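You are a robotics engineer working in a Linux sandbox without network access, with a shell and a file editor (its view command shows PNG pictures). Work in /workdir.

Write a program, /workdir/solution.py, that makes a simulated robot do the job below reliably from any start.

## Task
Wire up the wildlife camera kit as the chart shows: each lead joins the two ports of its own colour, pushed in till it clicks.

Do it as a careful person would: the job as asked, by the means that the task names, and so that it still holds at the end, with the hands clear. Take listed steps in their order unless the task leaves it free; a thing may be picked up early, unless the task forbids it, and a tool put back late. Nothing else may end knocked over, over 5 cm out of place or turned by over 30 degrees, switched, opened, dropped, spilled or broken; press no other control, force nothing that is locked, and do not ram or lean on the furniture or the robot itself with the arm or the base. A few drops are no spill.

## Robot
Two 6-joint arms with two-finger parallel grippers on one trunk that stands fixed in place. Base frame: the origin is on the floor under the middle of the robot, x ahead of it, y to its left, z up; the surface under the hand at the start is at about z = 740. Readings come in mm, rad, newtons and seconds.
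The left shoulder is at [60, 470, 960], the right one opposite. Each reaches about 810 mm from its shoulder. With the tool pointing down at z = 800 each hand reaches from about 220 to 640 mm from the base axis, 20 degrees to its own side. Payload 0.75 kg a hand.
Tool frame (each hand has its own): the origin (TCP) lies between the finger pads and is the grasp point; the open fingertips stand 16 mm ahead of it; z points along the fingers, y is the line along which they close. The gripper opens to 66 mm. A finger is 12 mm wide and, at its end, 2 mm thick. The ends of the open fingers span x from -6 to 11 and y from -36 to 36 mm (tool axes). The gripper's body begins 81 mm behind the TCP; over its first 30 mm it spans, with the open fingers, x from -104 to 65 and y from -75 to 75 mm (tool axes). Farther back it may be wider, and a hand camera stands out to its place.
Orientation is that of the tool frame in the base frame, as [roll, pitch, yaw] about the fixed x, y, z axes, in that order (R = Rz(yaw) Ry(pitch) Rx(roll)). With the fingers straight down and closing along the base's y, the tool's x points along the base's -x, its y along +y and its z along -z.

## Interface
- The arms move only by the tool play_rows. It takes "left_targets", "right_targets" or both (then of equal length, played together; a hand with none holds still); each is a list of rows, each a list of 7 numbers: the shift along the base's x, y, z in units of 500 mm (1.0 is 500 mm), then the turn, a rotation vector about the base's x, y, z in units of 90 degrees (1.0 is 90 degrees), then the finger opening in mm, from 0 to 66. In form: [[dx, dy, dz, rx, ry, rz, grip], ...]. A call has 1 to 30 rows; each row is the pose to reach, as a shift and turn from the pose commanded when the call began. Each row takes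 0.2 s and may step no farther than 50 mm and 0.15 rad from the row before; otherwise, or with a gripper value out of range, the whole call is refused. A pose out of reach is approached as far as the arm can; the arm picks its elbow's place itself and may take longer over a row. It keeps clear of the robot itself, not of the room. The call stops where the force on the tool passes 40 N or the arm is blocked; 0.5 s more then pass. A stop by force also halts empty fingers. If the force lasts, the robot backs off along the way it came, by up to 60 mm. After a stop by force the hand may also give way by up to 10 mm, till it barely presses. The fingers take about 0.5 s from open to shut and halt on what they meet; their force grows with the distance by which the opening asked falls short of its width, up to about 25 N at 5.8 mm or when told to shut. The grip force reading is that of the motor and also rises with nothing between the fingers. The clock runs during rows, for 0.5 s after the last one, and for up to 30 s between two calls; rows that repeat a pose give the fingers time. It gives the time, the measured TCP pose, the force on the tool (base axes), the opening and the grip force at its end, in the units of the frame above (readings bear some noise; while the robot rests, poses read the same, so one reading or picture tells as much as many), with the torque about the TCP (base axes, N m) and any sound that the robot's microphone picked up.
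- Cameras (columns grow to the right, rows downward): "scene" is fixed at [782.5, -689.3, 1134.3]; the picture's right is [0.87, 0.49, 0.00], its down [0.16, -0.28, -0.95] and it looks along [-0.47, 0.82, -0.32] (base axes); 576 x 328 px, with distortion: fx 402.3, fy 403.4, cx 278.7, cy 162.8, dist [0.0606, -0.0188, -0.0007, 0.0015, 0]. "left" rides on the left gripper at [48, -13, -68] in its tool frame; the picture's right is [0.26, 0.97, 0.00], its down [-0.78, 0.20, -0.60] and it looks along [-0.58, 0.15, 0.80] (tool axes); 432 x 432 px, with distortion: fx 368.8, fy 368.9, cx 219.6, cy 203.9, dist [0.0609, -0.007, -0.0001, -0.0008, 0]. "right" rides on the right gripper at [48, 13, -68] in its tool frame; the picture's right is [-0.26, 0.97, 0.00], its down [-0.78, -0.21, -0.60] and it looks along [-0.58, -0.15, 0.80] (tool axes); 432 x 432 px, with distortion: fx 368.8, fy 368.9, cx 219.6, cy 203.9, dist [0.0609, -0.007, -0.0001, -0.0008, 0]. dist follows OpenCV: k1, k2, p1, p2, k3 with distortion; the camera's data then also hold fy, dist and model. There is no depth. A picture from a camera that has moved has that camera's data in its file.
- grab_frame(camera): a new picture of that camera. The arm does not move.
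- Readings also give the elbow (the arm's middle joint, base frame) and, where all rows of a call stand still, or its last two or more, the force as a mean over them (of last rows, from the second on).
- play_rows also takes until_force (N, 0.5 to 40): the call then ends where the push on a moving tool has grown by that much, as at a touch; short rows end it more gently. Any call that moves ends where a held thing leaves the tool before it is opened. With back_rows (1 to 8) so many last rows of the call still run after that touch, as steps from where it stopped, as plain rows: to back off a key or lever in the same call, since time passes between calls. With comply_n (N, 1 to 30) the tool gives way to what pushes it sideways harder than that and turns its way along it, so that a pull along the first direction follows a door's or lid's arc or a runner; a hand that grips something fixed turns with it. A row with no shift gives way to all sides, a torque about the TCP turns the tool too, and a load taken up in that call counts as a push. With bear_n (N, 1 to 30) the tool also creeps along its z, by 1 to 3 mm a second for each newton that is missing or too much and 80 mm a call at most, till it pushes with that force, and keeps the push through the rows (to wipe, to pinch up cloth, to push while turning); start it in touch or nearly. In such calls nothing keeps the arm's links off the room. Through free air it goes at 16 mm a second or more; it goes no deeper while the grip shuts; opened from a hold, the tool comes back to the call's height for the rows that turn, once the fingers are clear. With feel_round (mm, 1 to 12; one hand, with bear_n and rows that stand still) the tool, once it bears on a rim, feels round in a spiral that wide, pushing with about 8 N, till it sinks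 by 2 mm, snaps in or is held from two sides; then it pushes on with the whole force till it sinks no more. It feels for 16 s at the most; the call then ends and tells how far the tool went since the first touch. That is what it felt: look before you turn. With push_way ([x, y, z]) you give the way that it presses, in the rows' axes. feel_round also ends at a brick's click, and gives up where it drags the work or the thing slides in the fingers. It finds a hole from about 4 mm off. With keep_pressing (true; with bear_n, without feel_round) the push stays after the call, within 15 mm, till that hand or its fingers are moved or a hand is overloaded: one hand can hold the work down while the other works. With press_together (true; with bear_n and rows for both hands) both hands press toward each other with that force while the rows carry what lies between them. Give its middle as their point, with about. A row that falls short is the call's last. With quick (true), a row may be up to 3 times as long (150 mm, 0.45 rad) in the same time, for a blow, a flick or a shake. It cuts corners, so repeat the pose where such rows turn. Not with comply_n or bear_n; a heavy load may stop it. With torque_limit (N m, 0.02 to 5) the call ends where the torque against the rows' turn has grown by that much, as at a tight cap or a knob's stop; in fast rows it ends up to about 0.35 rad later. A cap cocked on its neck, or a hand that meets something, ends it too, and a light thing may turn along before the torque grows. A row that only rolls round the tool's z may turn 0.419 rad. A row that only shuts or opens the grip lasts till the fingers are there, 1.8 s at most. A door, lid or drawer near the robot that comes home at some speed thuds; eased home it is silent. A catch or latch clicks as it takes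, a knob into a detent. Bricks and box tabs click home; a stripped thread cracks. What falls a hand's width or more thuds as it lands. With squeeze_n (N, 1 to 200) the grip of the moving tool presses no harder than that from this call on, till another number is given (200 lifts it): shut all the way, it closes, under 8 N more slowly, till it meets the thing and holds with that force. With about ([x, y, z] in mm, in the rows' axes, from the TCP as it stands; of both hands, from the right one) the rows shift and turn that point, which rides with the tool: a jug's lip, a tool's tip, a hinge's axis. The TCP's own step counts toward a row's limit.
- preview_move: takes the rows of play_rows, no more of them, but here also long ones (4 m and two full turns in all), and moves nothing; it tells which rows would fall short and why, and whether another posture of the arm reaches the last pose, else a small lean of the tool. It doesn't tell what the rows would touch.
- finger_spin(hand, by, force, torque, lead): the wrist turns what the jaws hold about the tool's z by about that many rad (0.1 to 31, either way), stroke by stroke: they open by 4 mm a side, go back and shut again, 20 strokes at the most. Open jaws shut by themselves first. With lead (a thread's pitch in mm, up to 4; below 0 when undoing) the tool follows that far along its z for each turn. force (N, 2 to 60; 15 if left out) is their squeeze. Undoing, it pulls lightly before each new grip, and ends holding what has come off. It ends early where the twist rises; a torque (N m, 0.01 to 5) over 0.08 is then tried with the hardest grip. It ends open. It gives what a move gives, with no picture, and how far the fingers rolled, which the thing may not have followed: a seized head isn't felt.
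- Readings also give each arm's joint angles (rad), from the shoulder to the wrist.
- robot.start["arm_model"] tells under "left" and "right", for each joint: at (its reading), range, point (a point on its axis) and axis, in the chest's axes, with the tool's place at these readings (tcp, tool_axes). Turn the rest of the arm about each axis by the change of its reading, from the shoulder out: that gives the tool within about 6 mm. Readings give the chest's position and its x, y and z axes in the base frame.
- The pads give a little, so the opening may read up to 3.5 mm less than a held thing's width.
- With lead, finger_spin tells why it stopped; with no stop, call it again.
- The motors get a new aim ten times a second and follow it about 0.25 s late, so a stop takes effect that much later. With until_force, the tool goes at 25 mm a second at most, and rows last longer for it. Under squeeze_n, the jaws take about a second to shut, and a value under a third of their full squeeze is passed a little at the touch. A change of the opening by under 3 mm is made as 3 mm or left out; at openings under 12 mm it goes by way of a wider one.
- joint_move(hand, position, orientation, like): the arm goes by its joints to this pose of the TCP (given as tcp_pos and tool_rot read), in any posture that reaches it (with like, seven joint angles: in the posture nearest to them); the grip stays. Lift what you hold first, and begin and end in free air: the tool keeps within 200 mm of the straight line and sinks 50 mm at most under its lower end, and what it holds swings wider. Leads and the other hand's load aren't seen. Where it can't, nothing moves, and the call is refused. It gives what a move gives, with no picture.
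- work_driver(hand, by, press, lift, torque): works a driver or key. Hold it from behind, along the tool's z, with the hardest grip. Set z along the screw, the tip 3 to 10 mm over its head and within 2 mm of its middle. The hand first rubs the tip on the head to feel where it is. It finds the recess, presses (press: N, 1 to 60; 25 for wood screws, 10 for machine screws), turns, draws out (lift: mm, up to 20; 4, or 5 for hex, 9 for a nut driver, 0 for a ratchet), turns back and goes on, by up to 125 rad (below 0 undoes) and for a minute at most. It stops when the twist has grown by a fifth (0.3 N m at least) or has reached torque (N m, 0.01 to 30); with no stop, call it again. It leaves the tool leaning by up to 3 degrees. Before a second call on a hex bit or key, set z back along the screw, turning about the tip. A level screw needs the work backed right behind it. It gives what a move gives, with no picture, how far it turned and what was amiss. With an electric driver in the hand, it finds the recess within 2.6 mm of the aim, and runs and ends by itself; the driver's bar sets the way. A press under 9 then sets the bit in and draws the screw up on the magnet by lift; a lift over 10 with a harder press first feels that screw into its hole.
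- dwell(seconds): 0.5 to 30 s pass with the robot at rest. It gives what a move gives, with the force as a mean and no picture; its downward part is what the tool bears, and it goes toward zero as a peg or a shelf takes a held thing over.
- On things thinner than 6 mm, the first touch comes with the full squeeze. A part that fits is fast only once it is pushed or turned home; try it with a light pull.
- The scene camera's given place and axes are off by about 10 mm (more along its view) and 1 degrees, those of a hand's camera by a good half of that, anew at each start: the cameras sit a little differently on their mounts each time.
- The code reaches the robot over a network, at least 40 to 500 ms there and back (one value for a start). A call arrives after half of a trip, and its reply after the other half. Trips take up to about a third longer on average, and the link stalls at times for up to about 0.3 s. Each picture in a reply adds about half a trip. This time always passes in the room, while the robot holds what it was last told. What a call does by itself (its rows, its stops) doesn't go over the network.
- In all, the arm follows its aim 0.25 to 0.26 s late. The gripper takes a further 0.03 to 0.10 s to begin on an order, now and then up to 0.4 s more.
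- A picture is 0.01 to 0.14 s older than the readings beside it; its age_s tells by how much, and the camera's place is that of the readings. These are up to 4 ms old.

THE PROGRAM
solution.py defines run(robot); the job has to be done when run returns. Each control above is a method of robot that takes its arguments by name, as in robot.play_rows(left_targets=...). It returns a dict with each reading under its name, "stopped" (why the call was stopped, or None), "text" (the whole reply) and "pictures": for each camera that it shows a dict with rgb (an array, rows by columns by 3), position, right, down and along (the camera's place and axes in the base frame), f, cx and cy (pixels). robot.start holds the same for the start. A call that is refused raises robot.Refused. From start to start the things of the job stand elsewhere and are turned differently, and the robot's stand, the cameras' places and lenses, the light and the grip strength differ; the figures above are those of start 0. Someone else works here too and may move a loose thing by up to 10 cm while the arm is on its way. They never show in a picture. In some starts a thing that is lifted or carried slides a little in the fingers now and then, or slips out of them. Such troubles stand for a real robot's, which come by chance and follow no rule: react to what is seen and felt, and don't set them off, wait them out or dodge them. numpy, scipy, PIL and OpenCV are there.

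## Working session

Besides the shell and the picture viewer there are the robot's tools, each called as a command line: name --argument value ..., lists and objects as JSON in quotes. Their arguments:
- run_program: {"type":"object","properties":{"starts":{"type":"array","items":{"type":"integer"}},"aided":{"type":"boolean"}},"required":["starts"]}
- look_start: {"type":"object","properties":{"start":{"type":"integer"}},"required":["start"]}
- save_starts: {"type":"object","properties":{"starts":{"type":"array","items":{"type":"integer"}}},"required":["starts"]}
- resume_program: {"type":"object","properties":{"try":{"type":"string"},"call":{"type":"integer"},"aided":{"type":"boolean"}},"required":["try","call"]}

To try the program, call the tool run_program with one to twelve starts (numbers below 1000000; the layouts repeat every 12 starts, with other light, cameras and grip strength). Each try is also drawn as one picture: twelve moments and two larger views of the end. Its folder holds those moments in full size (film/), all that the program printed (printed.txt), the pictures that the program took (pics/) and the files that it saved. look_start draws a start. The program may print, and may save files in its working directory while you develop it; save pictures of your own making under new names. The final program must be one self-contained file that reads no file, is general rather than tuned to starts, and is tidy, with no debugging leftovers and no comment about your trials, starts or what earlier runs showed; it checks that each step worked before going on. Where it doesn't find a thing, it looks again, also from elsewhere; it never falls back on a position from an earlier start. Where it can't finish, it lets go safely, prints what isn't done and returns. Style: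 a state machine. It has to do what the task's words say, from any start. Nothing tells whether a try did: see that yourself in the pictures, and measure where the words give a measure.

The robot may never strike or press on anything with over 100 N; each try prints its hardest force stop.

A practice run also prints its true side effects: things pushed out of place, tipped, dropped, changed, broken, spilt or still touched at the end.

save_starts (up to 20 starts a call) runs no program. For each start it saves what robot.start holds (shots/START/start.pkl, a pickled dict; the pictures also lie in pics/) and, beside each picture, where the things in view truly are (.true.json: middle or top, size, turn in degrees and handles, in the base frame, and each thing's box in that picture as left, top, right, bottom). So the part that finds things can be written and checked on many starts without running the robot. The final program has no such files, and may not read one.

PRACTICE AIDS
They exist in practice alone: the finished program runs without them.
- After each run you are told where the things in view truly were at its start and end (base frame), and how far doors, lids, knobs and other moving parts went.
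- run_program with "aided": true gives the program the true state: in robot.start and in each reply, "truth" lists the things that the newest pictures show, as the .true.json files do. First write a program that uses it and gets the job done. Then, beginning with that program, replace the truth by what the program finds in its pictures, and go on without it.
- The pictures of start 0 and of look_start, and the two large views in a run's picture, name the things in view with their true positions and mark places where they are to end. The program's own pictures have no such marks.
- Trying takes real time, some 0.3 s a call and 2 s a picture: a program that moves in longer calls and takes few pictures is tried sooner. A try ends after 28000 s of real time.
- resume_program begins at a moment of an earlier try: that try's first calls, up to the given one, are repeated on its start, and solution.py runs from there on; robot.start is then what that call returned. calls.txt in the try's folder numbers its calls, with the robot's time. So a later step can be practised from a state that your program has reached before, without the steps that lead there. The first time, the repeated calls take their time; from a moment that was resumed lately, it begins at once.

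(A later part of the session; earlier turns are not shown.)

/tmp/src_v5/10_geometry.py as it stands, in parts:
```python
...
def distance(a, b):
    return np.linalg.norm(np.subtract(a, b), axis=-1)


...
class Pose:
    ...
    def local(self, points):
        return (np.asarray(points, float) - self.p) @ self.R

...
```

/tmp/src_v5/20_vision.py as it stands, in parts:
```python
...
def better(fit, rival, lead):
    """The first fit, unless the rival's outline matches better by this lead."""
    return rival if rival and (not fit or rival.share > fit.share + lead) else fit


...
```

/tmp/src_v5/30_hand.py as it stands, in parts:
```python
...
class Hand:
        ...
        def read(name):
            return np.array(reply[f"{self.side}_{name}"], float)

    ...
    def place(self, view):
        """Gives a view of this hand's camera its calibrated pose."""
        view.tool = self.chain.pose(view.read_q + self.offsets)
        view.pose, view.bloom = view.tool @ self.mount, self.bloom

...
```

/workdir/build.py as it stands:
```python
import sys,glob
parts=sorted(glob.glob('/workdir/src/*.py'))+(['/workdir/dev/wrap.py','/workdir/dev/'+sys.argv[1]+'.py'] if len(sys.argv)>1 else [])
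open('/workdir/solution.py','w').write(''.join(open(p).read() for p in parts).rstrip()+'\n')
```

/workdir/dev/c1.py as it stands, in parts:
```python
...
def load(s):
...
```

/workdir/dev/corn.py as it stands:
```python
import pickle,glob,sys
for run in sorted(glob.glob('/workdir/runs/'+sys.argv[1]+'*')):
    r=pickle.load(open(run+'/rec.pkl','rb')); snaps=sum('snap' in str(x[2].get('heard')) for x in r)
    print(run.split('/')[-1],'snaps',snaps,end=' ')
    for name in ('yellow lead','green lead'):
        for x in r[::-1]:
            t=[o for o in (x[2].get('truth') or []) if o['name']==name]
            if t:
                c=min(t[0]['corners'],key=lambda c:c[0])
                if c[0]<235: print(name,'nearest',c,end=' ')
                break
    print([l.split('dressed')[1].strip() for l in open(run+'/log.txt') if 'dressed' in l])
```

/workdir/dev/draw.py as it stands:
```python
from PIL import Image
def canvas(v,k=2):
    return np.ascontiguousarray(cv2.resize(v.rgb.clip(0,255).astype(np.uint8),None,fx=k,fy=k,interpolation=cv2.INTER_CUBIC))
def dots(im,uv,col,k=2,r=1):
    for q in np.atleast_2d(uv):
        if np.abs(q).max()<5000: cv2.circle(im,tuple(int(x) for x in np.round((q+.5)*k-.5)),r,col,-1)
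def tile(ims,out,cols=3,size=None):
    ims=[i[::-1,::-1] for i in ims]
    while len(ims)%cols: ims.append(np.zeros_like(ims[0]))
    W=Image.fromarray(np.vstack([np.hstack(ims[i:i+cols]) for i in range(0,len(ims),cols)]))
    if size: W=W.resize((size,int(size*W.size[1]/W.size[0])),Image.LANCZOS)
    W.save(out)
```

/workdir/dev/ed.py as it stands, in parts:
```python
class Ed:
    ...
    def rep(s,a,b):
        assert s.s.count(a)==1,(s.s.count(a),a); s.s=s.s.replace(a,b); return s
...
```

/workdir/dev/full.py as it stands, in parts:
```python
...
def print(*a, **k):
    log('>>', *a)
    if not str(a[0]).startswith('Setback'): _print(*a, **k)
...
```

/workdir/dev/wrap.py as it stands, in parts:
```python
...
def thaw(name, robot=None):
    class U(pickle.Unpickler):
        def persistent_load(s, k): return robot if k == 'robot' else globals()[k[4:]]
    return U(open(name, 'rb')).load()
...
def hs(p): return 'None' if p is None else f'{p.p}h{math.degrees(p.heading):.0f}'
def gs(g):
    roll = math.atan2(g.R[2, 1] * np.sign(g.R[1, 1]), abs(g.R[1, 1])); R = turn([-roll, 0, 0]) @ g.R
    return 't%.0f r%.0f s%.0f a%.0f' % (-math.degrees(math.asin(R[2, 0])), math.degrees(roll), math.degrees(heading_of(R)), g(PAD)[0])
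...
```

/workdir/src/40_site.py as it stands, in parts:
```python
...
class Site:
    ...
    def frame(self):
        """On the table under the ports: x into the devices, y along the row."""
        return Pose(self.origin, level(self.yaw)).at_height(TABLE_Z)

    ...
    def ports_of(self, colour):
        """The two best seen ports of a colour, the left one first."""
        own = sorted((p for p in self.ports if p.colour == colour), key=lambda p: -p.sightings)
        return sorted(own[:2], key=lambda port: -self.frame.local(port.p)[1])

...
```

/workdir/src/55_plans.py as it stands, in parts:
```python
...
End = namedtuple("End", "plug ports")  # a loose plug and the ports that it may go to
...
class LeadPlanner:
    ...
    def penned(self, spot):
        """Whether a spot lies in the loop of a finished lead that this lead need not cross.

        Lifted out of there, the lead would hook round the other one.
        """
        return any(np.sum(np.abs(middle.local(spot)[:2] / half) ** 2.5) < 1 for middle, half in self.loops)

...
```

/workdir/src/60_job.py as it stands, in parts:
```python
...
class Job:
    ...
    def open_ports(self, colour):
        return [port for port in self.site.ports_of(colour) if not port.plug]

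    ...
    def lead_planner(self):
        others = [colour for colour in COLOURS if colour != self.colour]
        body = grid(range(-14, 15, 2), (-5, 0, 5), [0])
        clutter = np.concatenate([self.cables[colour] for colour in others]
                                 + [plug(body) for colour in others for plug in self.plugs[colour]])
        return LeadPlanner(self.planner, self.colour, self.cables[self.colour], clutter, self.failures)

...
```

```bash
cd /workdir && grep -n -i "plan\|dress\|state" runs/045_start58/log.txt | head -80; ls runs/045_start58 | head -80
```

```text
17:   plan shift green right [ 555.1 -157.3  747.8]h-54 t15 r0 s14 a-2 -> [ 636.  -313.6  747.5] h-57 cost 2.1 | plugs ['[ 555.1 -157.3  747.8]h-54', '[312.7 175.5 747.6]h126']
32:   plan take_up green right [407.3  25.1 747.9]h124 t20 r0 s-0 a-8 -> [492.4  37.8 776. ]  cost 0.3 | plugs ['[407.3  25.1 747.9]h124', '[ 637.  -314.8  747.8]h-55']
71:   plan take_up green right [ 624.2 -302.5  747. ]h-43 t30 r0 s-0 a-8 -> [ 657.1 -130.7  776.2]  cost 0.0 | plugs ['[ 624.2 -302.5  747. ]h-43']
119:   plan tow red right [422.  -30.  742.5]h-54 t15 r0 s-0 a-1 -> [ 557.4 -194.6  742.5] h-47 cost 2.2 | plugs ['[234.1 156.8 748.1]h133', '[447.  -67.7 747.2]h-54']
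130:   plan shift red right [351.7 -25.7 747.6]h151 t0 r0 s-0 a-2 -> [405.5  -0.5 747.5] h110 cost 2.3 | plugs ['[ 587.1 -224.   747.8]h-58', '[351.7 -25.7 747.6]h151']
141:   plan take_up red right [ 595.9 -233.7  748.2]h-39 t30 r0 s-0 a-3 -> [428.1 103.5 776.1]  cost 2.3 | plugs ['[ 595.9 -233.7  748.2]h-39', '[404.4   0.5 748.1]h111']
186:   plan take_up red left [316.8 156.8 749. ]h42 t20 r0 s-0 a-3 -> [320.7 213.4 776. ]  cost 0.1 | plugs ['[316.8 156.8 749. ]h42']
232:   plan tow yellow left [235.5 227.6 742.5]h128 t-15 r-0 s180 a-2 -> [332.1  74.5 742.5] h90 cost 5.5 | plugs ['[207.2 261.  747.6]h130', '[ 379.8 -103.1  748. ]h-51']
243:   plan take_up yellow left [357.5 117.5 747.1]h37 t10 r0 s-0 a-8 -> [232.9 303.4 775.9]  cost 0.0 | plugs ['[ 396.1 -126.8  748. ]h-90', '[357.5 117.5 747.1]h37']
291:   plan take_up yellow right [331.1  -6.9 748.3]h-50 t20 r0 s-0 a-8 -> [395.9 136.8 775.9]  cost 0.1 | plugs ['[331.1  -6.9 748.3]h-50']
298:[393 663s] dress yellow right
301:   397 dressed [423.5 -29.2 801.9]h-54 len 351.3 F [-1.5 -2.3  1.8]
346:   plan take_up blue right [267.5 -33.8 747.8]h138 t20 r0 s-0 a-8 -> [460.   70.7 776.1]  cost 0.0 | plugs ['[ 499.7 -238.1  748.6]h-41', '[267.5 -33.8 747.8]h138']
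391:   plan take_up blue right [ 479.8 -213.8  748.3]h-58 t20 r0 s-0 a-8 -> [570.2 -41.4 775.8]  cost 0.0 | plugs ['[ 479.8 -213.8  748.3]h-58']
calls.txt
film
film.png
job.pkl
job_100_enter.pkl
job_119_choose.pkl
job_121_take_up.pkl
job_132_carry.pkl
job_137_enter.pkl
job_160_choose.pkl
job_166_tow.pkl
job_188_choose.pkl
job_196_shift.pkl
job_215_choose.pkl
job_219_take_up.pkl
job_229_carry.pkl
job_233_enter.pkl
job_258_choose.pkl
job_260_take_up.pkl
job_272_carry.pkl
job_277_enter.pkl
job_301_choose.pkl
job_309_tow.pkl
job_329_choose.pkl
job_337_take_up.pkl
job_350_carry.pkl
job_354_enter.pkl
job_377_choose.pkl
job_379_take_up.pkl
job_397_carry.pkl
job_403_enter.pkl
job_431_choose.pkl
job_437_take_up.pkl
job_447_carry.pkl
job_452_enter.pkl
job_476_choose.pkl
job_478_take_up.pkl
job_487_carry.pkl
job_48_choose.pkl
job_491_enter.pkl
job_514_choose.pkl
job_514_inspect.pkl
job_530_choose.pkl
job_54_shift.pkl
job_71_choose.pkl
job_87_take_up.pkl
job_96_carry.pkl
log.txt
pics
printed.txt
rec.pkl
solution.py
```

```bash
cd /workdir && cat dev/lib.py | head -60; python3 - <<'E'
import pickle
r=pickle.load(open('/workdir/runs/045_start58/rec.pkl','rb'))
last=None
for i,x in enumerate(r):
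    t=[o for o in (x[2].get('truth') or []) if o['name']=='yellow lead']
    if t and t[0].get('corners')!=last:
        last=t[0].get('corners')
        if i>295 and i%3==0 or i>520: print(i,last)
E
```

```text
import glob
for f in sorted(glob.glob('/workdir/src/*.py'))+['/workdir/dev/wrap.py','/workdir/dev/draw.py']: exec(compile(open(f).read(),f,'exec'))
def true_plugs(rec):
    plugs={}; leads={}
    for n,kw,r in rec:
        for t in r.get('truth',[]):
            if 'plug' in t['name']: plugs[(t['name'].split()[0],tuple(np.round(t['centre'])))]=t
            if 'lead' in t['name']: leads[t['name'].split()[0]]=t
    out=[]
    for (c,_),t in plugs.items():
        a=np.radians(t['yaw']); u=np.array([np.cos(a),np.sin(a),0])
        if u@(np.array(t['centre'])-leads[c]['centre'])<0: u=-u
        out.append((c,np.array(t['centre'])-u*(PIN[c]-10)/2,math.atan2(u[1],u[0])))
    return out
def views_of(rec,job):
    out=[]; H={h.side:h for h in job.hands}; last=rec[0][2]
    for i,(n,kw,r) in enumerate(rec):
        if 'left_tcp_pos' in r: last=r
        if n=='grab_frame':
            v=View(r['pictures'][kw['camera']]); v.hand=H[kw['camera']]; v.read_q=v.hand.chain.solve(v.pose@v.hand.read_mount.inverse(),np.array(last[kw['camera']+'_joint angles'])[JOINTS])[0]; v.hand.place(v); v.call=i; v.width=last[kw['camera']+'_width']; out.append(v)
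    return out
324 [[371.0, -85.0, 747.0], [231.0, 239.0, 764.0], [231.0, 239.0, 764.0], [371.0, -85.0, 747.0]]
327 [[397.0, -99.0, 748.0], [331.0, 97.0, 756.0], [270.0, 45.0, 761.0], [397.0, -99.0, 748.0]]
360 [[338.0, -15.0, 748.0], [199.0, 248.0, 776.0], [153.0, 168.0, 757.0], [338.0, -15.0, 748.0]]
363 [[327.0, 0.0, 748.0], [193.0, 264.0, 776.0], [144.0, 185.0, 756.0], [327.0, 0.0, 748.0]]
366 [[323.0, 6.0, 748.0], [198.0, 269.0, 776.0], [142.0, 195.0, 756.0], [323.0, 6.0, 748.0]]
369 [[322.0, 7.0, 748.0], [198.0, 270.0, 777.0], [143.0, 196.0, 755.0], [322.0, 7.0, 748.0]]
372 [[319.0, 12.0, 748.0], [206.0, 275.0, 776.0], [145.0, 205.0, 757.0], [319.0, 12.0, 748.0]]
393 [[311.0, 18.0, 777.0], [207.0, 277.0, 776.0], [141.0, 207.0, 753.0], [311.0, 18.0, 777.0]]
396 [[413.0, -6.0, 808.0], [206.0, 277.0, 776.0], [198.0, 260.0, 776.0], [413.0, -6.0, 808.0]]
399 [[326.0, 79.0, 769.0], [207.0, 277.0, 776.0], [152.0, 189.0, 752.0], [263.0, 54.0, 758.0]]
402 [[329.0, 81.0, 776.0], [207.0, 277.0, 776.0], [152.0, 189.0, 752.0], [266.0, 58.0, 763.0]]
405 [[346.0, 90.0, 776.0], [207.0, 277.0, 776.0], [156.0, 191.0, 754.0], [292.0, 65.0, 764.0]]
408 [[347.0, 92.0, 777.0], [207.0, 277.0, 776.0], [157.0, 191.0, 754.0], [290.0, 67.0, 764.0]]
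411 [[351.0, 94.0, 776.0], [207.0, 277.0, 776.0], [157.0, 191.0, 754.0], [293.0, 69.0, 763.0]]
414 [[357.0, 101.0, 776.0], [207.0, 277.0, 776.0], [159.0, 190.0, 754.0], [304.0, 74.0, 765.0]]
417 [[361.0, 106.0, 775.0], [207.0, 277.0, 776.0], [160.0, 189.0, 754.0], [304.0, 78.0, 763.0]]
420 [[362.0, 106.0, 775.0], [207.0, 277.0, 776.0], [160.0, 189.0, 754.0], [304.0, 79.0, 763.0]]
423 [[306.0, 81.0, 764.0], [364.0, 108.0, 775.0], [206.0, 277.0, 776.0], [161.0, 189.0, 754.0]]
426 [[311.0, 83.0, 767.0], [368.0, 112.0, 777.0], [206.0, 277.0, 776.0], [163.0, 188.0, 754.0]]
```

View /workdir/runs/045_start58/film.png

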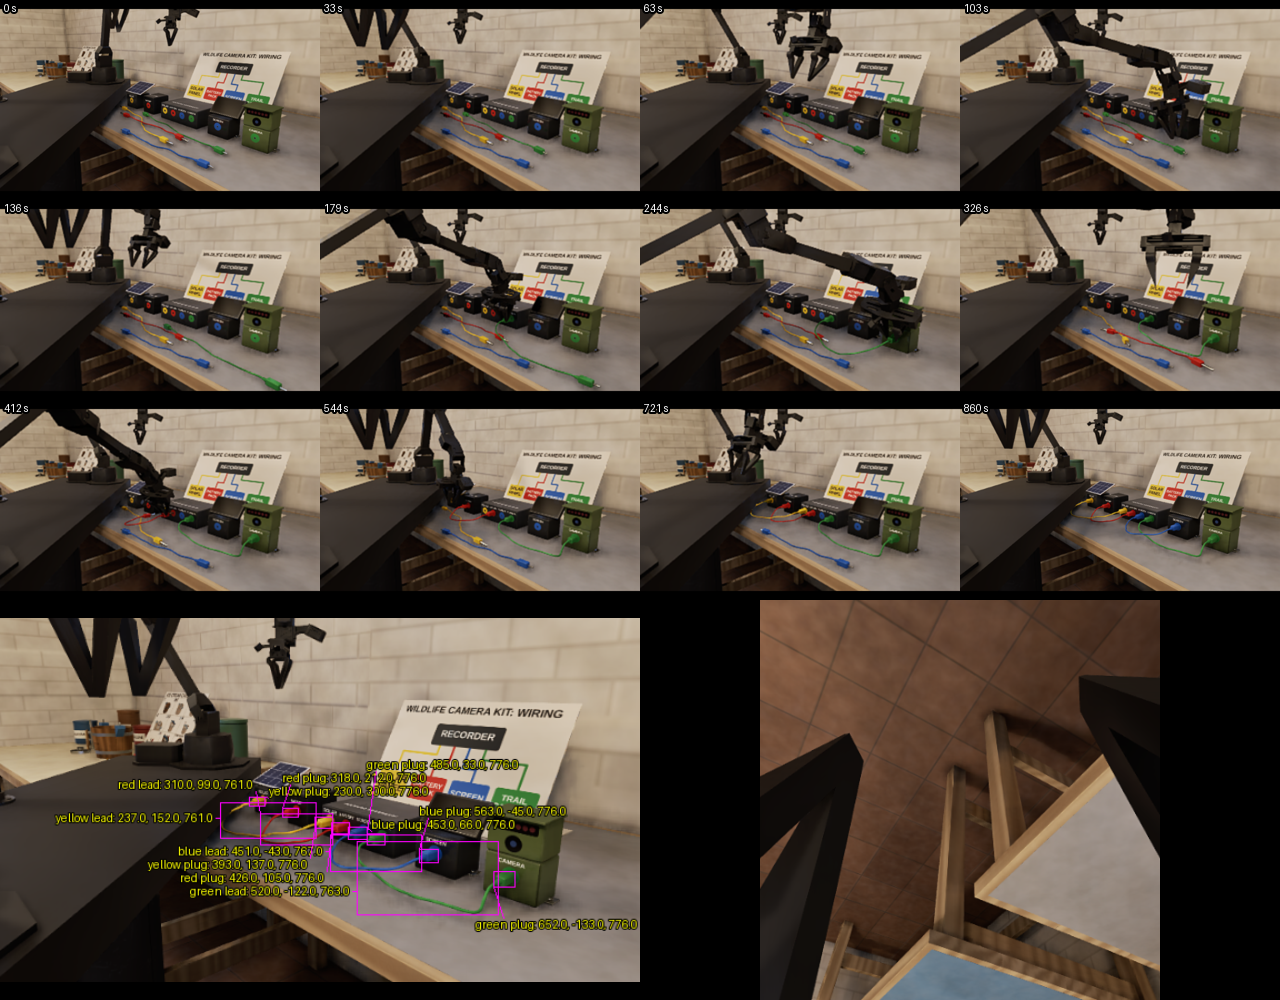

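```bash
cd /workdir && cat > dev/alt.py <<'E'
import sys,time
exec(open('/workdir/dev/lib.py').read())
def alternatives(path):
    job=thaw(path,None)
    lead=job.lead_planner(); ports=job.open_ports(job.colour)
    lead=job.lead
    plugs=sorted(job.plugs[job.colour], key=lambda plug: -job.site.frame.local(plug.p)[1])
    pairs = list(itertools.permutations(End(plug, [port]) for plug, port in zip(plugs, ports))) if len(plugs)==2 else [(End(p,ports),None) for p in plugs]
    lead=job.lead_planner()
    for name,base in (('take_up',0),('shift',2.5),('tow',3.5)):
        for pair in pairs:
            k=getattr(lead,name)(*pair,30)
            print(name,hs(pair[0].plug),'penned',lead.penned(pair[0].plug.p),'->',k and (k.hand.side,hs(k.handle),gs(k.grip),k.goal.p.round(),('h%.0f'%math.degrees(k.goal.heading)) if isinstance(k.goal,Pose) else '','cost %.1f'%(k.cost+base)))
    return job
if __name__=='__main__':
    for p in sys.argv[1:]: print(p); alternatives(p)
E
python3 dev/alt.py runs/045_start58/job_309_tow.pkl; grep -h "plan " runs/045_start55/log.txt | cut -c1-200
```

```text
runs/045_start58/job_309_tow.pkl
take_up [207.2 261.  747.6]h130 penned False -> None
take_up [ 379.8 -103.1  748. ]h-51 penned False -> ('right', '[ 379.8 -103.1  748. ]h-51', 't30 r0 s-0 a-8', array([396., 137., 776.]), '', 'cost 16.5')
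shift [207.2 261.  747.6]h130 penned False -> ('left', '[207.2 261.  747.6]h130', 't-30 r-10 s-166 a-8', array([302., 143., 748.]), 'h62', 'cost 9.9')
shift [ 379.8 -103.1  748. ]h-51 penned False -> ('right', '[ 379.8 -103.1  748. ]h-51', 't0 r0 s-0 a-2', array([ 563., -239.,  748.]), 'h-55', 'cost 10.3')
tow [207.2 261.  747.6]h130 penned False -> ('left', '[235.5 227.6 742.5]h128', 't-15 r-0 s180 a-2', array([332.,  75., 742.]), 'h90', 'cost 9.0')
tow [ 379.8 -103.1  748. ]h-51 penned False -> ('right', '[354.8 -67.6 742.5]h-54', 't0 r0 s-0 a1', array([ 514., -188.,  742.]), 'h-56', 'cost 11.8')
   plan shift green right [ 551.5 -187.1  747.7]h-56 t0 r0 s-0 a-2 -> [ 600.1 -305.8  747.5] h-59 cost 1.7 | plugs ['[ 551.5 -187.1  747.7]h-56', '[322.4 152.9 747.6]h124']
   plan take_up green right [390.   46.8 747.4]h124 t30 r0 s-0 a-8 -> [497.7  39.4 776. ]  cost 0.9 | plugs ['[390.   46.8 747.4]h124', '[ 601.2 -304.1  747. ]h-59']
   plan take_up green right [ 613.8 -323.4  747.4]h-62 t30 r0 s-0 a-8 -> [ 663.7 -127.8  775.9]  cost 0.0 | plugs ['[ 613.8 -323.4  747.4]h-62']
   plan tow red right [427.4 -54.1 742.5]h-46 t0 r0 s-0 a1 -> [ 564.6 -193.2  742.5] h-44 cost 2.2 | plugs ['[252.8 112.3 748.4]h138', '[ 472.5 -104.6  747.9]h-49']
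   plan shift red right [ 614.6 -206.6  749.1]h29 t15 r0 s-0 a-2 -> [ 613.9 -242.9  747.5] h23 cost 1.3 | plugs ['[ 614.6 -206.6  749.1]h29', '[380.7 -35.6 748.9]h135']
   plan shift red right [396.5 -59.4 747.6]h124 t0 r0 s-0 a-2 -> [392.2 -19.1 747.5] h119 cost 0.4 | plugs ['[396.5 -59.4 747.6]h124', '[ 615.8 -241.2  748.5]h24']
   plan take_up red right [ 595.8 -224.4  748.2]h11 t30 r0 s-0 a-8 -> [432.9 104.4 776.1]  cost 5.4 | plugs ['[ 595.8 -224.4  748.2]h11', '[391.6 -17.1 747.3]h120']
   plan take_up red left [226.9 237.8 748.2]h93 t10 r8 s-0 a-8 -> [326.4 212.4 775.7]  cost 2.7 | plugs ['[226.9 237.8 748.2]h93']
   plan shift yellow right [237.7  72.6 747.8]h132 t30 r0 s-0 a-2 -> [307.5 143.3 747.5] h85 cost 1.5 | plugs ['[ 491.5 -247.2  747.9]h-58', '[237.7  72.6 747.8]h132']
   plan take_up yellow left [305.9 145.8 748.5]h89 t10 r0 s-0 a-8 -> [238.4 301.1 776. ]  cost 0.1 | plugs ['[ 470.5 -217.   747.5]h-56', '[305.9 145.8 748.5]h89']
   plan take_up yellow right [382.6 -36.4 748.2]h-47 t30 r0 s-0 a-8 -> [400.6 137.1 776. ]  cost 0.0 | plugs ['[382.6 -36.4 748.2]h-47']
   plan take_up blue right [373.9 -84.8 747.7]h26 t20 r0 s-0 a-8 -> [575.3 -39.3 776.3]  cost 0.0 | plugs ['[183.9  47.8 746.8]h94', '[373.9 -84.8 747.7]h26']
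   plan take_up blue right [283.3 -30.7 748.3]h154 t20 r0 s-0 a-8 -> [465.2  72.  776. ]  cost 0.0 | plugs ['[283.3 -30.7 748.3]h154']
```

```bash
cd /workdir && cat dev/ed.py; cp -r src /tmp/src_v6; python3 - <<'E'
import sys; sys.path.insert(0,'dev')
from ed import Ed
with Ed('55') as e:
    e.rep('''        """Counts in whether the like has failed, and the other leads round the handle and under the fingers."""''',
          '''        """Counts in whether the like has failed, and other leads round the handle or under the fingers."""''')
    e.rep('''        The less its springy cable is bent and pushed together, the better.
        """
        plug, drops = end.plug, []
''','''        The less its springy cable is bent and pushed together, the better, above all for a lead
        that ends near the plate: with a kink in it, its cable would stand out against that.
        """
        plug, drops = end.plug, []
        give = 50 if any(map(self.planner.room.near_plate, self.site.ports_of(self.colour))) else 120
''')
    e.rep('''distance(root, plug.p) - distance(root, place.p)) / 120''','''distance(root, plug.p) - distance(root, place.p)) / give''')
E
python3 dev/alt.py runs/045_start58/job_309_tow.pkl runs/045_start55/job_*_shift.pkl 2>&1 | cut -c1-220
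```

```text
class Ed:
    def __init__(s,name):
        import glob; s.p=(glob.glob('/workdir/src/'+name+'*') or ['/workdir/dev/'+name])[0]; s.s=open(s.p).read()
    def rep(s,a,b):
        assert s.s.count(a)==1,(s.s.count(a),a); s.s=s.s.replace(a,b); return s
    def span(s,a,z,b):
        assert s.s.count(a)==1,(s.s.count(a),a); i=s.s.index(a); j=s.s.index(z,i+1) if z else len(s.s); s.s=s.s[:i]+b+s.s[j:]; return s
    def __enter__(s): return s
    def __exit__(s,t,*a):
        if t is None: open(s.p,'w').write(s.s)
runs/045_start58/job_309_tow.pkl
take_up [207.2 261.  747.6]h130 penned False -> None
take_up [ 379.8 -103.1  748. ]h-51 penned False -> ('right', '[ 379.8 -103.1  748. ]h-51', 't30 r0 s-0 a-8', array([396., 137., 776.]), '', 'cost 16.5')
shift [207.2 261.  747.6]h130 penned False -> ('left', '[207.2 261.  747.6]h130', 't-30 r-10 s-166 a-8', array([302., 143., 748.]), 'h62', 'cost 11.6')
shift [ 379.8 -103.1  748. ]h-51 penned False -> ('right', '[ 379.8 -103.1  748. ]h-51', 't0 r0 s-0 a-2', array([ 563., -239.,  748.]), 'h-55', 'cost 10.3')
tow [207.2 261.  747.6]h130 penned False -> ('left', '[235.5 227.6 742.5]h128', 't-15 r-0 s180 a-2', array([288.,  81., 742.]), 'h71', 'cost 11.0')
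tow [ 379.8 -103.1  748. ]h-51 penned False -> ('right', '[354.8 -67.6 742.5]h-54', 't0 r0 s-0 a1', array([ 514., -188.,  742.]), 'h-56', 'cost 11.8')
runs/045_start55/job_189_shift.pkl
take_up [380.7 -35.6 748.9]h135 penned False -> ('right', '[380.7 -35.6 748.9]h135', 't30 r0 s-0 a-8', array([326., 212., 776.]), '', 'cost 10.0')
take_up [ 614.6 -206.6  749.1]h29 penned False -> ('right', '[ 614.6 -206.6  749.1]h29', 't30 r0 s-0 a-8', array([433., 104., 776.]), '', 'cost 6.1')
shift [380.7 -35.6 748.9]h135 penned False -> ('right', '[380.7 -35.6 748.9]h135', 't0 r0 s-0 a-2', array([411.,  -0., 748.]), 'h125', 'cost 3.8')
shift [ 614.6 -206.6  749.1]h29 penned False -> ('right', '[ 614.6 -206.6  749.1]h29', 't15 r0 s-0 a-2', array([ 614., -243.,  748.]), 'h23', 'cost 3.8')
tow [380.7 -35.6 748.9]h135 penned False -> ('right', '[414.9 -63.8 742.5]h138', 't0 r0 s-0 a1', array([441., -69., 742.]), 'h132', 'cost 5.5')
tow [ 614.6 -206.6  749.1]h29 penned False -> None
runs/045_start55/job_212_shift.pkl
take_up [396.5 -59.4 747.6]h124 penned False -> ('right', '[396.5 -59.4 747.6]h124', 't30 r0 s-0 a-8', array([326., 212., 776.]), '', 'cost 10.0')
take_up [ 615.8 -241.2  748.5]h24 penned False -> ('right', '[ 615.8 -241.2  748.5]h24', 't30 r0 s-0 a-8', array([433., 104., 776.]), '', 'cost 7.2')
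shift [396.5 -59.4 747.6]h124 penned False -> ('right', '[396.5 -59.4 747.6]h124', 't0 r0 s-0 a-2', array([392., -19., 748.]), 'h119', 'cost 2.9')
shift [ 615.8 -241.2  748.5]h24 penned False -> ('right', '[ 615.8 -241.2  748.5]h24', 't15 r0 s-0 a-2', array([ 639., -268.,  748.]), 'h23', 'cost 2.9')
tow [396.5 -59.4 747.6]h124 penned False -> ('right', '[420.6 -92.4 742.5]h126', 't0 r0 s-0 a1', array([441., -69., 742.]), 'h119', 'cost 4.4')
tow [ 615.8 -241.2  748.5]h24 penned False -> ('right', '[ 576.5 -254.3  742.5]h-2', 't15 r0 s-0 a-1', array([ 614., -243.,  742.]), 'h-40', 'cost 4.5')
runs/045_start55/job_324_shift.pkl
take_up [237.7  72.6 747.8]h132 penned False -> ('left', '[237.7  72.6 747.8]h132', 't20 r0 s-0 a3', array([238., 301., 776.]), '', 'cost 5.6')
take_up [ 491.5 -247.2  747.9]h-58 penned False -> ('right', '[ 491.5 -247.2  747.9]h-58', 't30 r0 s-0 a-8', array([401., 137., 776.]), '', 'cost 10.9')
shift [237.7  72.6 747.8]h132 penned False -> ('right', '[237.7  72.6 747.8]h132', 't30 r0 s-0 a-2', array([307., 143., 748.]), 'h85', 'cost 4.0')
shift [ 491.5 -247.2  747.9]h-58 penned False -> ('right', '[ 491.5 -247.2  747.9]h-58', 't0 r0 s-0 a-2', array([ 570., -237.,  748.]), 'h-43', 'cost 7.6')
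tow [237.7  72.6 747.8]h132 penned False -> ('right', '[267.8  40.5 742.5]h130', 't15 r0 s-0 a-1', array([313.,  99., 742.]), 'h87', 'cost 5.3')
tow [ 491.5 -247.2  747.9]h-58 penned False -> ('right', '[ 469.3 -209.9  742.5]h-57', 't0 r0 s-0 a1', array([ 521., -187.,  742.]), 'h-43', 'cost 9.1')
runs/045_start55/job_55_shift.pkl
take_up [322.4 152.9 747.6]h124 penned False -> ('right', '[322.4 152.9 747.6]h124', 't30 r-16 s-0 a-8', array([498.,  39., 776.]), '', 'cost 4.5')
take_up [ 551.5 -187.1  747.7]h-56 penned False -> ('right', '[ 551.5 -187.1  747.7]h-56', 't30 r0 s-0 a-8', array([ 664., -128.,  776.]), '', 'cost 5.2')
shift [322.4 152.9 747.6]h124 penned False -> ('left', '[322.4 152.9 747.6]h124', 't15 r0 s-14 a-2', array([307., 143., 748.]), 'h66', 'cost 4.3')
shift [ 551.5 -187.1  747.7]h-56 penned False -> ('right', '[ 551.5 -187.1  747.7]h-56', 't0 r0 s-0 a-2', array([ 600., -306.,  748.]), 'h-59', 'cost 4.2')
tow [322.4 152.9 747.6]h124 penned False -> ('left', '[348.  115.8 742.5]h122', 't0 r-0 s180 a-1', array([338.,  75., 742.]), 'h99', 'cost 5.4')
tow [ 551.5 -187.1  747.7]h-56 penned False -> ('right', '[ 529.1 -150.7  742.5]h-56', 't0 r0 s-0 a1', array([ 595., -262.,  742.]), 'h-57', 'cost 5.5')
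```

```bash
cd /workdir && python3 build.py full && awk 'length>110 {print FILENAME": "FNR}' src/*.py
```

```text
(no output)
```

run_program --starts '[48,49,50,51,58,54,57]' --aided true

```text
start 48: the program ran to its end; ended at 855 s after 548 calls; force stops 0; side effects: none; picture: runs/046_start48/film.png
truly, at the start (base frame, mm): blue lead middle [337.0, -89.0, 744.0]; blue plug middle [224.0, 20.0, 747.0], turned -47.0 degrees; blue plug middle [450.0, -197.0, 747.0], turned -44.0 degrees; yellow lead middle [371.0, -44.0, 743.0]; yellow plug middle [228.0, 116.0, 747.0], turned -55.0 degrees; yellow plug middle [515.0, -204.0, 747.0], turned -48.0 degrees; red lead middle [365.0, 113.0, 744.0]; red plug middle [258.0, 239.0, 747.0], turned -53.0 degrees; red plug middle [474.0, -10.0, 747.0], turned -56.0 degrees; green lead middle [497.0, 3.0, 743.0]; green plug middle [363.0, 161.0, 747.0], turned -58.0 degrees; green plug middle [638.0, -149.0, 747.0], turned -50.0 degrees; wiring chart middle [641.0, 300.0, 873.0], turned -34.0 degrees
truly, at the end (base frame, mm): blue lead middle [451.0, -44.0, 767.0]; blue plug middle [452.0, 66.0, 776.0], turned 69.0 degrees; blue plug middle [563.0, -45.0, 776.0], turned 136.0 degrees; yellow lead middle [238.0, 117.0, 751.0]; yellow plug middle [228.0, 298.0, 776.0], turned 137.0 degrees; yellow plug middle [361.0, -54.0, 747.0], turned -135.0 degrees; red lead middle [310.0, 95.0, 768.0]; red plug middle [318.0, 212.0, 776.0], turned -45.0 degrees; red plug middle [426.0, 105.0, 776.0], turned -45.0 degrees; green lead middle [506.0, -119.0, 759.0]; green plug middle [484.0, 33.0, 776.0], turned 78.0 degrees; green plug middle [651.0, -133.0, 776.0], turned 54.0 degrees; wiring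 chart middle [641.0, 300.0, 873.0], turned -34.0 degrees
watchdog
setbacks 9
calls 548 sim 855 real 1017 s cpu 96

start 49: the program ran to its end; ended at 963 s after 582 calls; force stops 3, the hardest at 44 N; side effects: none; picture: runs/046_start49/film.png
truly, at the start (base frame, mm): blue lead middle [355.0, -93.0, 744.0]; blue plug middle [466.0, -203.0, 747.0], turned -45.0 degrees; yellow lead middle [438.0, -96.0, 743.0]; yellow plug middle [285.0, 55.0, 747.0], turned -51.0 degrees; yellow plug middle [591.0, -247.0, 747.0], turned -45.0 degrees; red lead middle [391.0, 5.0, 744.0]; red plug middle [275.0, 123.0, 747.0], turned -44.0 degrees; red plug middle [507.0, -112.0, 747.0], turned -49.0 degrees; green lead middle [415.0, 66.0, 743.0]; green plug middle [262.0, 204.0, 747.0], turned -49.0 degrees; green plug middle [569.0, -73.0, 747.0], turned -46.0 degrees; wiring chart middle [732.0, 286.0, 873.0], turned -37.0 degrees
truly, at the end (base frame, mm): blue lead middle [451.0, -44.0, 764.0]; blue plug middle [452.0, 66.0, 775.0], turned 52.0 degrees; blue plug middle [563.0, -45.0, 776.0], turned -80.0 degrees; yellow lead middle [250.0, 139.0, 756.0]; yellow plug middle [229.0, 300.0, 776.0], turned 135.0 degrees; yellow plug middle [393.0, 136.0, 776.0], turned -47.0 degrees; red lead middle [328.0, 101.0, 767.0]; red plug middle [318.0, 212.0, 776.0], turned 134.0 degrees; red plug middle [425.0, 104.0, 776.0], turned -48.0 degrees; green lead middle [507.0, -118.0, 756.0]; green plug middle [485.0, 34.0, 776.0], turned 64.0 degrees; green plug middle [652.0, -133.0, 776.0], turned -86.0 degrees
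setbacks 2
calls 582 sim 963 real 1359 s cpu 124

start 50: the program ran to its end; ended at 749 s after 515 calls; force stops 0; side effects: none; picture: runs/046_start50/film.png
truly, at the start (base frame, mm): blue lead middle [361.0, -27.0, 744.0]; blue plug middle [250.0, 84.0, 747.0], turned -49.0 degrees; blue plug middle [472.0, -138.0, 747.0], turned -45.0 degrees; yellow lead middle [317.0, 149.0, 743.0]; yellow plug middle [211.0, 333.0, 747.0], turned -66.0 degrees; yellow plug middle [424.0, -36.0, 747.0], turned -65.0 degrees; red lead middle [349.0, 106.0, 746.0]; red plug middle [218.0, 206.0, 747.0], turned -83.0 degrees; red plug middle [483.0, 9.0, 747.0], turned -49.0 degrees; green lead middle [389.0, 91.0, 743.0]; green plug middle [254.0, 240.0, 748.0], turned -33.0 degrees; green plug middle [515.0, -66.0, 747.0], turned -53.0 degrees; wiring chart middle [771.0, 350.0, 873.0], turned -39.0 degrees
truly, at the end (base frame, mm): blue lead middle [451.0, 27.0, 765.0]; blue plug middle [453.0, 137.0, 776.0], turned 34.0 degrees; blue plug middle [563.0, 25.0, 776.0], turned -173.0 degrees; yellow lead middle [277.0, 209.0, 758.0]; yellow plug middle [230.0, 371.0, 776.0], turned 135.0 degrees; yellow plug middle [393.0, 207.0, 776.0], turned 136.0 degrees; red lead middle [316.0, 164.0, 769.0]; red plug middle [318.0, 283.0, 776.0], turned -44.0 degrees; red plug middle [426.0, 175.0, 776.0], turned -51.0 degrees; green lead middle [502.0, -46.0, 757.0]; green plug middle [485.0, 104.0, 776.0], turned 129.0 degrees; green plug middle [652.0, -63.0, 776.0], turned -129.0 degrees
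setbacks 0
calls 515 sim 749 real 1051 s cpu 103

start 51: the program ran to its end; ended at 1706 s after 998 calls; force stops 3, the hardest at 48 N; side effects: none; picture: runs/046_start51/film.png
truly, at the start (base frame, mm): blue lead middle [309.0, 36.0, 744.0]; blue plug middle [424.0, 142.0, 747.0], turned -141.0 degrees; yellow lead middle [465.0, 12.0, 744.0]; yellow plug middle [596.0, 182.0, 747.0], turned -134.0 degrees; yellow plug middle [337.0, -160.0, 748.0], turned -129.0 degrees; red lead middle [332.0, -45.0, 744.0]; red plug middle [456.0, 64.0, 747.0], turned -137.0 degrees; green lead middle [382.0, -88.0, 743.0]; green plug middle [529.0, 55.0, 747.0], turned -139.0 degrees; green plug middle [231.0, -227.0, 747.0], turned -138.0 degrees
truly, at the end (base frame, mm): blue lead middle [309.0, -104.0, 762.0]; blue plug middle [308.0, -209.0, 776.0], turned -136.0 degrees; yellow lead middle [498.0, 114.0, 757.0]; yellow plug middle [654.0, 124.0, 776.0], turned -25.0 degrees; yellow plug middle [491.0, -40.0, 776.0], turned 47.0 degrees; red lead middle [450.0, 42.0, 762.0]; red plug middle [566.0, 35.0, 776.0], turned 43.0 degrees; red plug middle [457.0, -71.0, 776.0], turned 42.0 degrees; green lead middle [238.0, -139.0, 766.0]; green plug middle [387.0, -131.0, 776.0], turned 46.0 degrees; wiring chart middle [608.0, -397.0, 873.0], turned -141.0 degrees
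watchdog
setbacks 9
calls 998 sim 1706 real 2646 s cpu 230

start 58: the program ran to its end; ended at 826 s after 539 calls; force stops 0; side effects: none; picture: runs/046_start58/film.png
truly, at the start (base frame, mm): blue lead middle [387.0, -132.0, 744.0]; blue plug middle [268.0, -30.0, 747.0], turned -44.0 degrees; blue plug middle [505.0, -235.0, 747.0], turned -41.0 degrees; yellow lead middle [307.0, 87.0, 743.0]; yellow plug middle [201.0, 268.0, 747.0], turned -63.0 degrees; yellow plug middle [407.0, -99.0, 747.0], turned -66.0 degrees; red lead middle [347.0, 50.0, 745.0]; red plug middle [228.0, 165.0, 747.0], turned -65.0 degrees; red plug middle [455.0, -72.0, 747.0], turned -17.0 degrees; green lead middle [436.0, 12.0, 743.0]; green plug middle [313.0, 179.0, 747.0], turned -60.0 degrees; green plug middle [559.0, -154.0, 747.0], turned -57.0 degrees; wiring chart middle [687.0, 309.0, 873.0], turned -44.0 degrees
truly, at the end (base frame, mm): blue lead middle [451.0, -44.0, 765.0]; blue plug middle [452.0, 66.0, 776.0], turned -39.0 degrees; blue plug middle [563.0, -45.0, 775.0], turned -151.0 degrees; yellow lead middle [245.0, 140.0, 758.0]; yellow plug middle [230.0, 300.0, 776.0], turned 135.0 degrees; yellow plug middle [392.0, 137.0, 776.0], turned 126.0 degrees; red lead middle [309.0, 99.0, 764.0]; red plug middle [318.0, 212.0, 776.0], turned 135.0 degrees; red plug middle [426.0, 105.0, 776.0], turned -47.0 degrees; green lead middle [503.0, -117.0, 757.0]; green plug middle [485.0, 34.0, 776.0], turned 59.0 degrees; green plug middle [652.0, -133.0, 776.0], turned 140.0 degrees
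setbacks 0
calls 539 sim 826 real 1056 s cpu 88

start 54: the program ran to its end; ended at 690 s after 453 calls; force stops 0; side effects: none; picture: runs/046_start54/film.png
truly, at the start (base frame, mm): yellow lead middle [302.0, 116.0, 743.0]; yellow plug middle [278.0, 330.0, 747.0], turned -90.0 degrees; yellow plug middle [327.0, -97.0, 747.0], turned -84.0 degrees; red lead middle [450.0, 54.0, 744.0]; red plug middle [450.0, 219.0, 747.0], turned -89.0 degrees; red plug middle [449.0, -111.0, 747.0], turned -93.0 degrees; green lead middle [402.0, 38.0, 743.0]; green plug middle [407.0, 245.0, 747.0], turned -98.0 degrees; green plug middle [397.0, -169.0, 747.0], turned -95.0 degrees
truly, at the end (base frame, mm): blue lead middle [388.0, -49.0, 766.0]; blue plug middle [466.0, 27.0, 776.0], turned -85.0 degrees; blue plug middle [467.0, -130.0, 776.0], turned -91.0 degrees; yellow lead middle [372.0, 231.0, 757.0]; yellow plug middle [475.0, 350.0, 776.0], turned -88.0 degrees; yellow plug middle [474.0, 119.0, 776.0], turned 94.0 degrees; red lead middle [388.0, 151.0, 762.0]; red plug middle [475.0, 225.0, 776.0], turned -87.0 degrees; red plug middle [475.0, 73.0, 776.0], turned 93.0 degrees; green lead middle [372.0, -138.0, 757.0]; green plug middle [466.0, -19.0, 776.0], turned 86.0 degrees; green plug middle [466.0, -255.0, 776.0], turned 125.0 degrees
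setbacks 0
calls 453 sim 690 real 891 s cpu 70

start 57: the program ran to its end; ended at 593 s after 430 calls; force stops 0; side effects: none; picture: runs/046_start57/film.png
truly, at the start (base frame, mm): blue lead middle [267.0, 36.0, 744.0]; blue plug middle [266.0, 193.0, 747.0], turned -93.0 degrees; blue plug middle [269.0, -121.0, 747.0], turned -89.0 degrees; yellow lead middle [319.0, -125.0, 743.0]; yellow plug middle [309.0, 90.0, 747.0], turned -94.0 degrees; yellow plug middle [329.0, -340.0, 747.0], turned -88.0 degrees; red lead middle [391.0, 70.0, 744.0]; red plug middle [401.0, 235.0, 747.0], turned -92.0 degrees; red plug middle [381.0, -95.0, 747.0], turned -97.0 degrees; green lead middle [432.0, -174.0, 743.0]; green plug middle [443.0, 32.0, 747.0], turned -100.0 degrees; green plug middle [421.0, -381.0, 747.0], turned -97.0 degrees
truly, at the end (base frame, mm): blue lead middle [388.0, -149.0, 766.0]; blue plug middle [467.0, -73.0, 776.0], turned 92.0 degrees; blue plug middle [467.0, -230.0, 776.0], turned -93.0 degrees; yellow lead middle [372.0, 132.0, 757.0]; yellow plug middle [475.0, 250.0, 776.0], turned 88.0 degrees; yellow plug middle [474.0, 19.0, 776.0], turned 91.0 degrees; red lead middle [388.0, 52.0, 763.0]; red plug middle [475.0, 125.0, 776.0], turned 92.0 degrees; red plug middle [475.0, -27.0, 776.0], turned -92.0 degrees; green lead middle [373.0, -238.0, 757.0]; green plug middle [467.0, -119.0, 776.0], turned 87.0 degrees; green plug middle [466.0, -355.0, 776.0], turned -72.0 degrees
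setbacks 0
calls 430 sim 593 real 782 s cpu 58
```

```bash
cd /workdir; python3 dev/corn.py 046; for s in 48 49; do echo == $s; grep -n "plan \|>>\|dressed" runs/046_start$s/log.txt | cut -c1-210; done
```

```text
046_start48 snaps 6 yellow lead nearest [184.0, 243.0, 770.0] []
046_start49 snaps 8 yellow lead nearest [192.0, 258.0, 772.0] ['[441.1 -13.7 803.5]h-25 len 350.2 F [ 6.  14.5 -3.7]']
046_start50 snaps 8 yellow lead nearest [199.0, 330.0, 774.0] ['[429.   42.3 803.8]h-54 len 350.9 F [ 0.6  0.1 -4.5]']
046_start51 snaps 7 green lead nearest [176.0, -160.0, 769.0] []
046_start54 snaps 8 []
046_start57 snaps 8 []
046_start58 snaps 8 yellow lead nearest [187.0, 217.0, 762.0] ['[433.  -22.1 803.7]h-26 len 351.1 F [ 6.5 13.9 -3.4]']
== 48
17:   plan tow green right [596.5 -98.2 742.5]h-39 t42 r0 s45 a-3 -> [ 626.4 -322.8  742.5] h38 cost 5.1 | plugs ['[ 640.9 -144.6  747.7]h-44', '[367.  164.6 747.8]h130']
29:   plan take_up green right [499.5 -55.7 747. ]h98 t20 r0 s-0 a-8 -> [497.7  46.4 775.8]  cost 0.2 | plugs ['[499.5 -55.7 747. ]h98', '[ 683.8 -287.9  747.1]h36']
65:   plan take_up green right [ 631.8 -264.4  747.7]h-15 t30 r0 s-0 a-8 -> [ 664.4 -120.8  776.2]  cost 0.0 | plugs ['[ 631.8 -264.4  747.7]h-15']
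105:   plan tow red right [428.3  52.4 742.5]h-50 t30 r0 s60 a-1 -> [354.1 -50.6 742.5] h27 cost 4.3 | plugs ['[464.9  -3.4 748.3]h-58', '[266.9 235.3 747.8]h126']
116:   plan take_up red left [261.7 127.3 748.5]h94 t20 r0 s-0 a-3 -> [324.6 219.1 776.1]  cost 0.5 | plugs ['[261.7 127.3 748.5]h94', '[423.4 -10.4 747.9]h45']
163:   plan take_up red right [429.7  -9.1 748.1]h-13 t30 r0 s-0 a-8 -> [432.7 111.5 775.9]  cost 0.0 | plugs ['[429.7  -9.1 748.1]h-13']
207:   plan take_up yellow left [238.3 112.1 747.8]h132 t0 r16 s-0 a-3 -> [236.3 307.6 776. ]  cost 6.8 | plugs ['[238.3 112.1 747.8]h132', '[ 513.2 -194.1  748.1]h-48']
250:   plan regrip yellow left [223.1 294.4 776. ]h45 t10 r0 s-0 a-3 -> [236.3 307.6 776. ]  cost 5.7 | plugs []
260:>> Setback in regrip: the fingers did not get round the yellow plug
267:   plan regrip yellow left [223.1 294.4 776. ]h45 t10 r0 s-0 a-3 -> [236.3 307.6 776. ]  cost 5.7 | plugs []
274:>> Setback in regrip: the fingers did not get round the yellow plug
281:   plan regrip yellow left [223.1 294.4 776. ]h45 t10 r0 s-0 a-3 -> [236.3 307.6 776. ]  cost 5.7 | plugs []
289:>> Setback in regrip: the fingers did not get round the yellow plug
296:   plan regrip yellow left [223.1 294.4 776. ]h45 t10 r0 s-0 a-3 -> [236.3 307.6 776. ]  cost 5.7 | plugs []
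303:>> Setback in regrip: the fingers did not get round the yellow plug
310:   plan regrip yellow left [223.1 294.4 776. ]h45 t10 r0 s-0 a-3 -> [236.3 307.6 776. ]  cost 5.7 | plugs []
317:>> Setback in regrip: the fingers did not get round the yellow plug
324:   plan regrip yellow left [223.1 294.4 776. ]h45 t10 r0 s-0 a-3 -> [236.3 307.6 776. ]  cost 5.7 | plugs []
331:>> Setback in regrip: the fingers did not get round the yellow plug
338:   plan regrip yellow left [223.1 294.4 776. ]h45 t10 r0 s-0 a-3 -> [236.3 307.6 776. ]  cost 5.7 | plugs []
345:>> Setback in regrip: the fingers did not get round the yellow plug
355:   plan take_up blue right [ 453.8 -193.5  748.5]h-43 t20 r0 s-0 a-8 -> [576.5 -32.3 775.9]  cost 0.8 | plugs ['[ 453.8 -193.5  748.5]h-43', '[230.1  22.  747.8]h135']
399:   plan take_up blue right [290.  -23.9 747.9]h149 t20 r0 s-0 a-8 -> [464.9  79.1 776. ]  cost 0.0 | plugs ['[290.  -23.9 747.9]h149']
436:   plan regrip yellow left [223.1 294.4 776. ]h45 t10 r0 s-0 a-3 -> [236.3 307.6 776. ]  cost 5.7 | plugs ['[359.7 -43.9 748.1]h-48']
444:>> Setback in regrip: the fingers did not get round the yellow plug
451:   plan regrip yellow left [223.1 294.4 776. ]h45 t10 r0 s-0 a-3 -> [236.3 307.6 776. ]  cost 5.7 | plugs []
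459:>> Setback in regrip: the fingers did not get round the yellow plug
463:>> watchdog
464:>> calls 548 sim 855 real 1017 s cpu 96
== 49
17:   plan tow green right [543.2 -35.2 742.5]h-40 t30 r0 s60 a-1 -> [ 599.7 -256.2  742.5] h-55 cost 4.4 | plugs ['[575.1 -68.5 749.3]h-43', '[270.5 205.9 748. ]h138']
30:   plan shift green right [411.4  18.6 747.1]h120 t15 r-10 s-0 a10 -> [409.8  48.8 747.5] h59 cost 2.4 | plugs ['[411.4  18.6 747.1]h120', '[ 612.9 -323.4  747.8]h-95']
41:   plan take_up green right [407.2  52.  747.8]h67 t20 r0 s-0 a-8 -> [501.6  44.6 776. ]  cost 0.7 | plugs ['[ 571.5 -276.5  747.8]h-74', '[407.2  52.  747.8]h67']
78:   plan take_up green right [ 572.8 -279.1  748.6]h-79 t30 r8 s-0 a-8 -> [ 668.7 -122.7  776.2]  cost 0.8 | plugs ['[ 572.8 -279.1  748.6]h-79']
119:   plan take_up red right [291.1 118.1 748.1]h135 t39 r-8 s-0 a-8 -> [329.2 217.3 775.7]  cost 8.3 | plugs ['[ 509.4 -103.   749.3]h-47', '[291.1 118.1 748.1]h135']
171:   plan take_up red right [402.2 -31.4 747.9]h-29 t30 r0 s-0 a-8 -> [436.6 109.5 776. ]  cost 3.5 | plugs ['[402.2 -31.4 747.9]h-29']
224:   plan tow yellow right [332.2  38.5 742.5]h123 t15 r0 s-0 a-1 -> [341.2  79.2 742.5] h99 cost 1.7 | plugs ['[ 586.2 -222.1  748.2]h-41', '[305.8  73.1 747.4]h124']
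234:   plan take_up yellow left [332.6 124.1 747.8]h102 t20 r0 s-0 a3 -> [240.1 306.5 776.1]  cost 2.2 | plugs ['[ 558.9 -203.2  748.6]h-48', '[332.6 124.1 747.8]h102']
244:>> Setback in carry: the left hand was stopped: stopped in row 30 (left hand): the force on the tool passed its limit at 43 N (the readings are from after the stop); the commanded pose is now the measured o
251:   plan take_up yellow left [304.2 149.7 749.3]h52 t20 r0 s-0 a3 -> [240.1 306.5 776.1]  cost 1.6 | plugs ['[ 482.7 -185.6  747.2]h-46', '[304.2 149.7 749.3]h52']
265:>> Setback in carry: the left hand was stopped: stopped in row 17 (left hand): the force on the tool passed its limit at 44 N (the readings are from after the stop); the commanded pose is now the measured o
268:>> Setback in recover: the left hand was stopped: stopped in row 3 (left hand): the force on the tool passed its limit at 40 N (the readings are from after the stop); the commanded pose is now the measured 
274:   plan shift yellow right [ 518.7 -233.   747.9]h-49 t0 r0 s-0 a-2 -> [ 605.3 -300.   747.5] h-60 cost 3.1 | plugs ['[ 518.7 -233.   747.9]h-49', '[380.7  93.  749. ]h14']
285:   plan take_up yellow left [346.3  -6.9 748.1]h88 t10 r-8 s-0 a-8 -> [240.1 306.5 776.1]  cost 2.4 | plugs ['[346.3  -6.9 748.1]h88', '[ 605.9 -299.3  748.5]h-59']
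336:   plan take_up yellow right [380.8 -46.  748. ]h-53 t30 r0 s-0 a-8 -> [404.1 142.2 776. ]  cost 0.0 | plugs ['[380.8 -46.  748. ]h-53']
346:   454 dressed [441.1 -13.7 803.5]h-25 len 350.2 F [ 6.  14.5 -3.7]
389:   plan take_up blue right [ 472.1 -200.   748.6]h-40 t20 r0 s-0 a-8 -> [580.1 -34.1 776.1]  cost 0.0 | plugs ['[253.5  18.4 747.5]h134', '[ 472.1 -200.   748.6]h-40']
428:   plan take_up blue right [291.2 -18.  747.8]h152 t20 r0 s-0 a-8 -> [469.   77.2 776. ]  cost 0.0 | plugs ['[291.2 -18.  747.8]h152']
487:>> calls 582 sim 963 real 1359 s cpu 124
```

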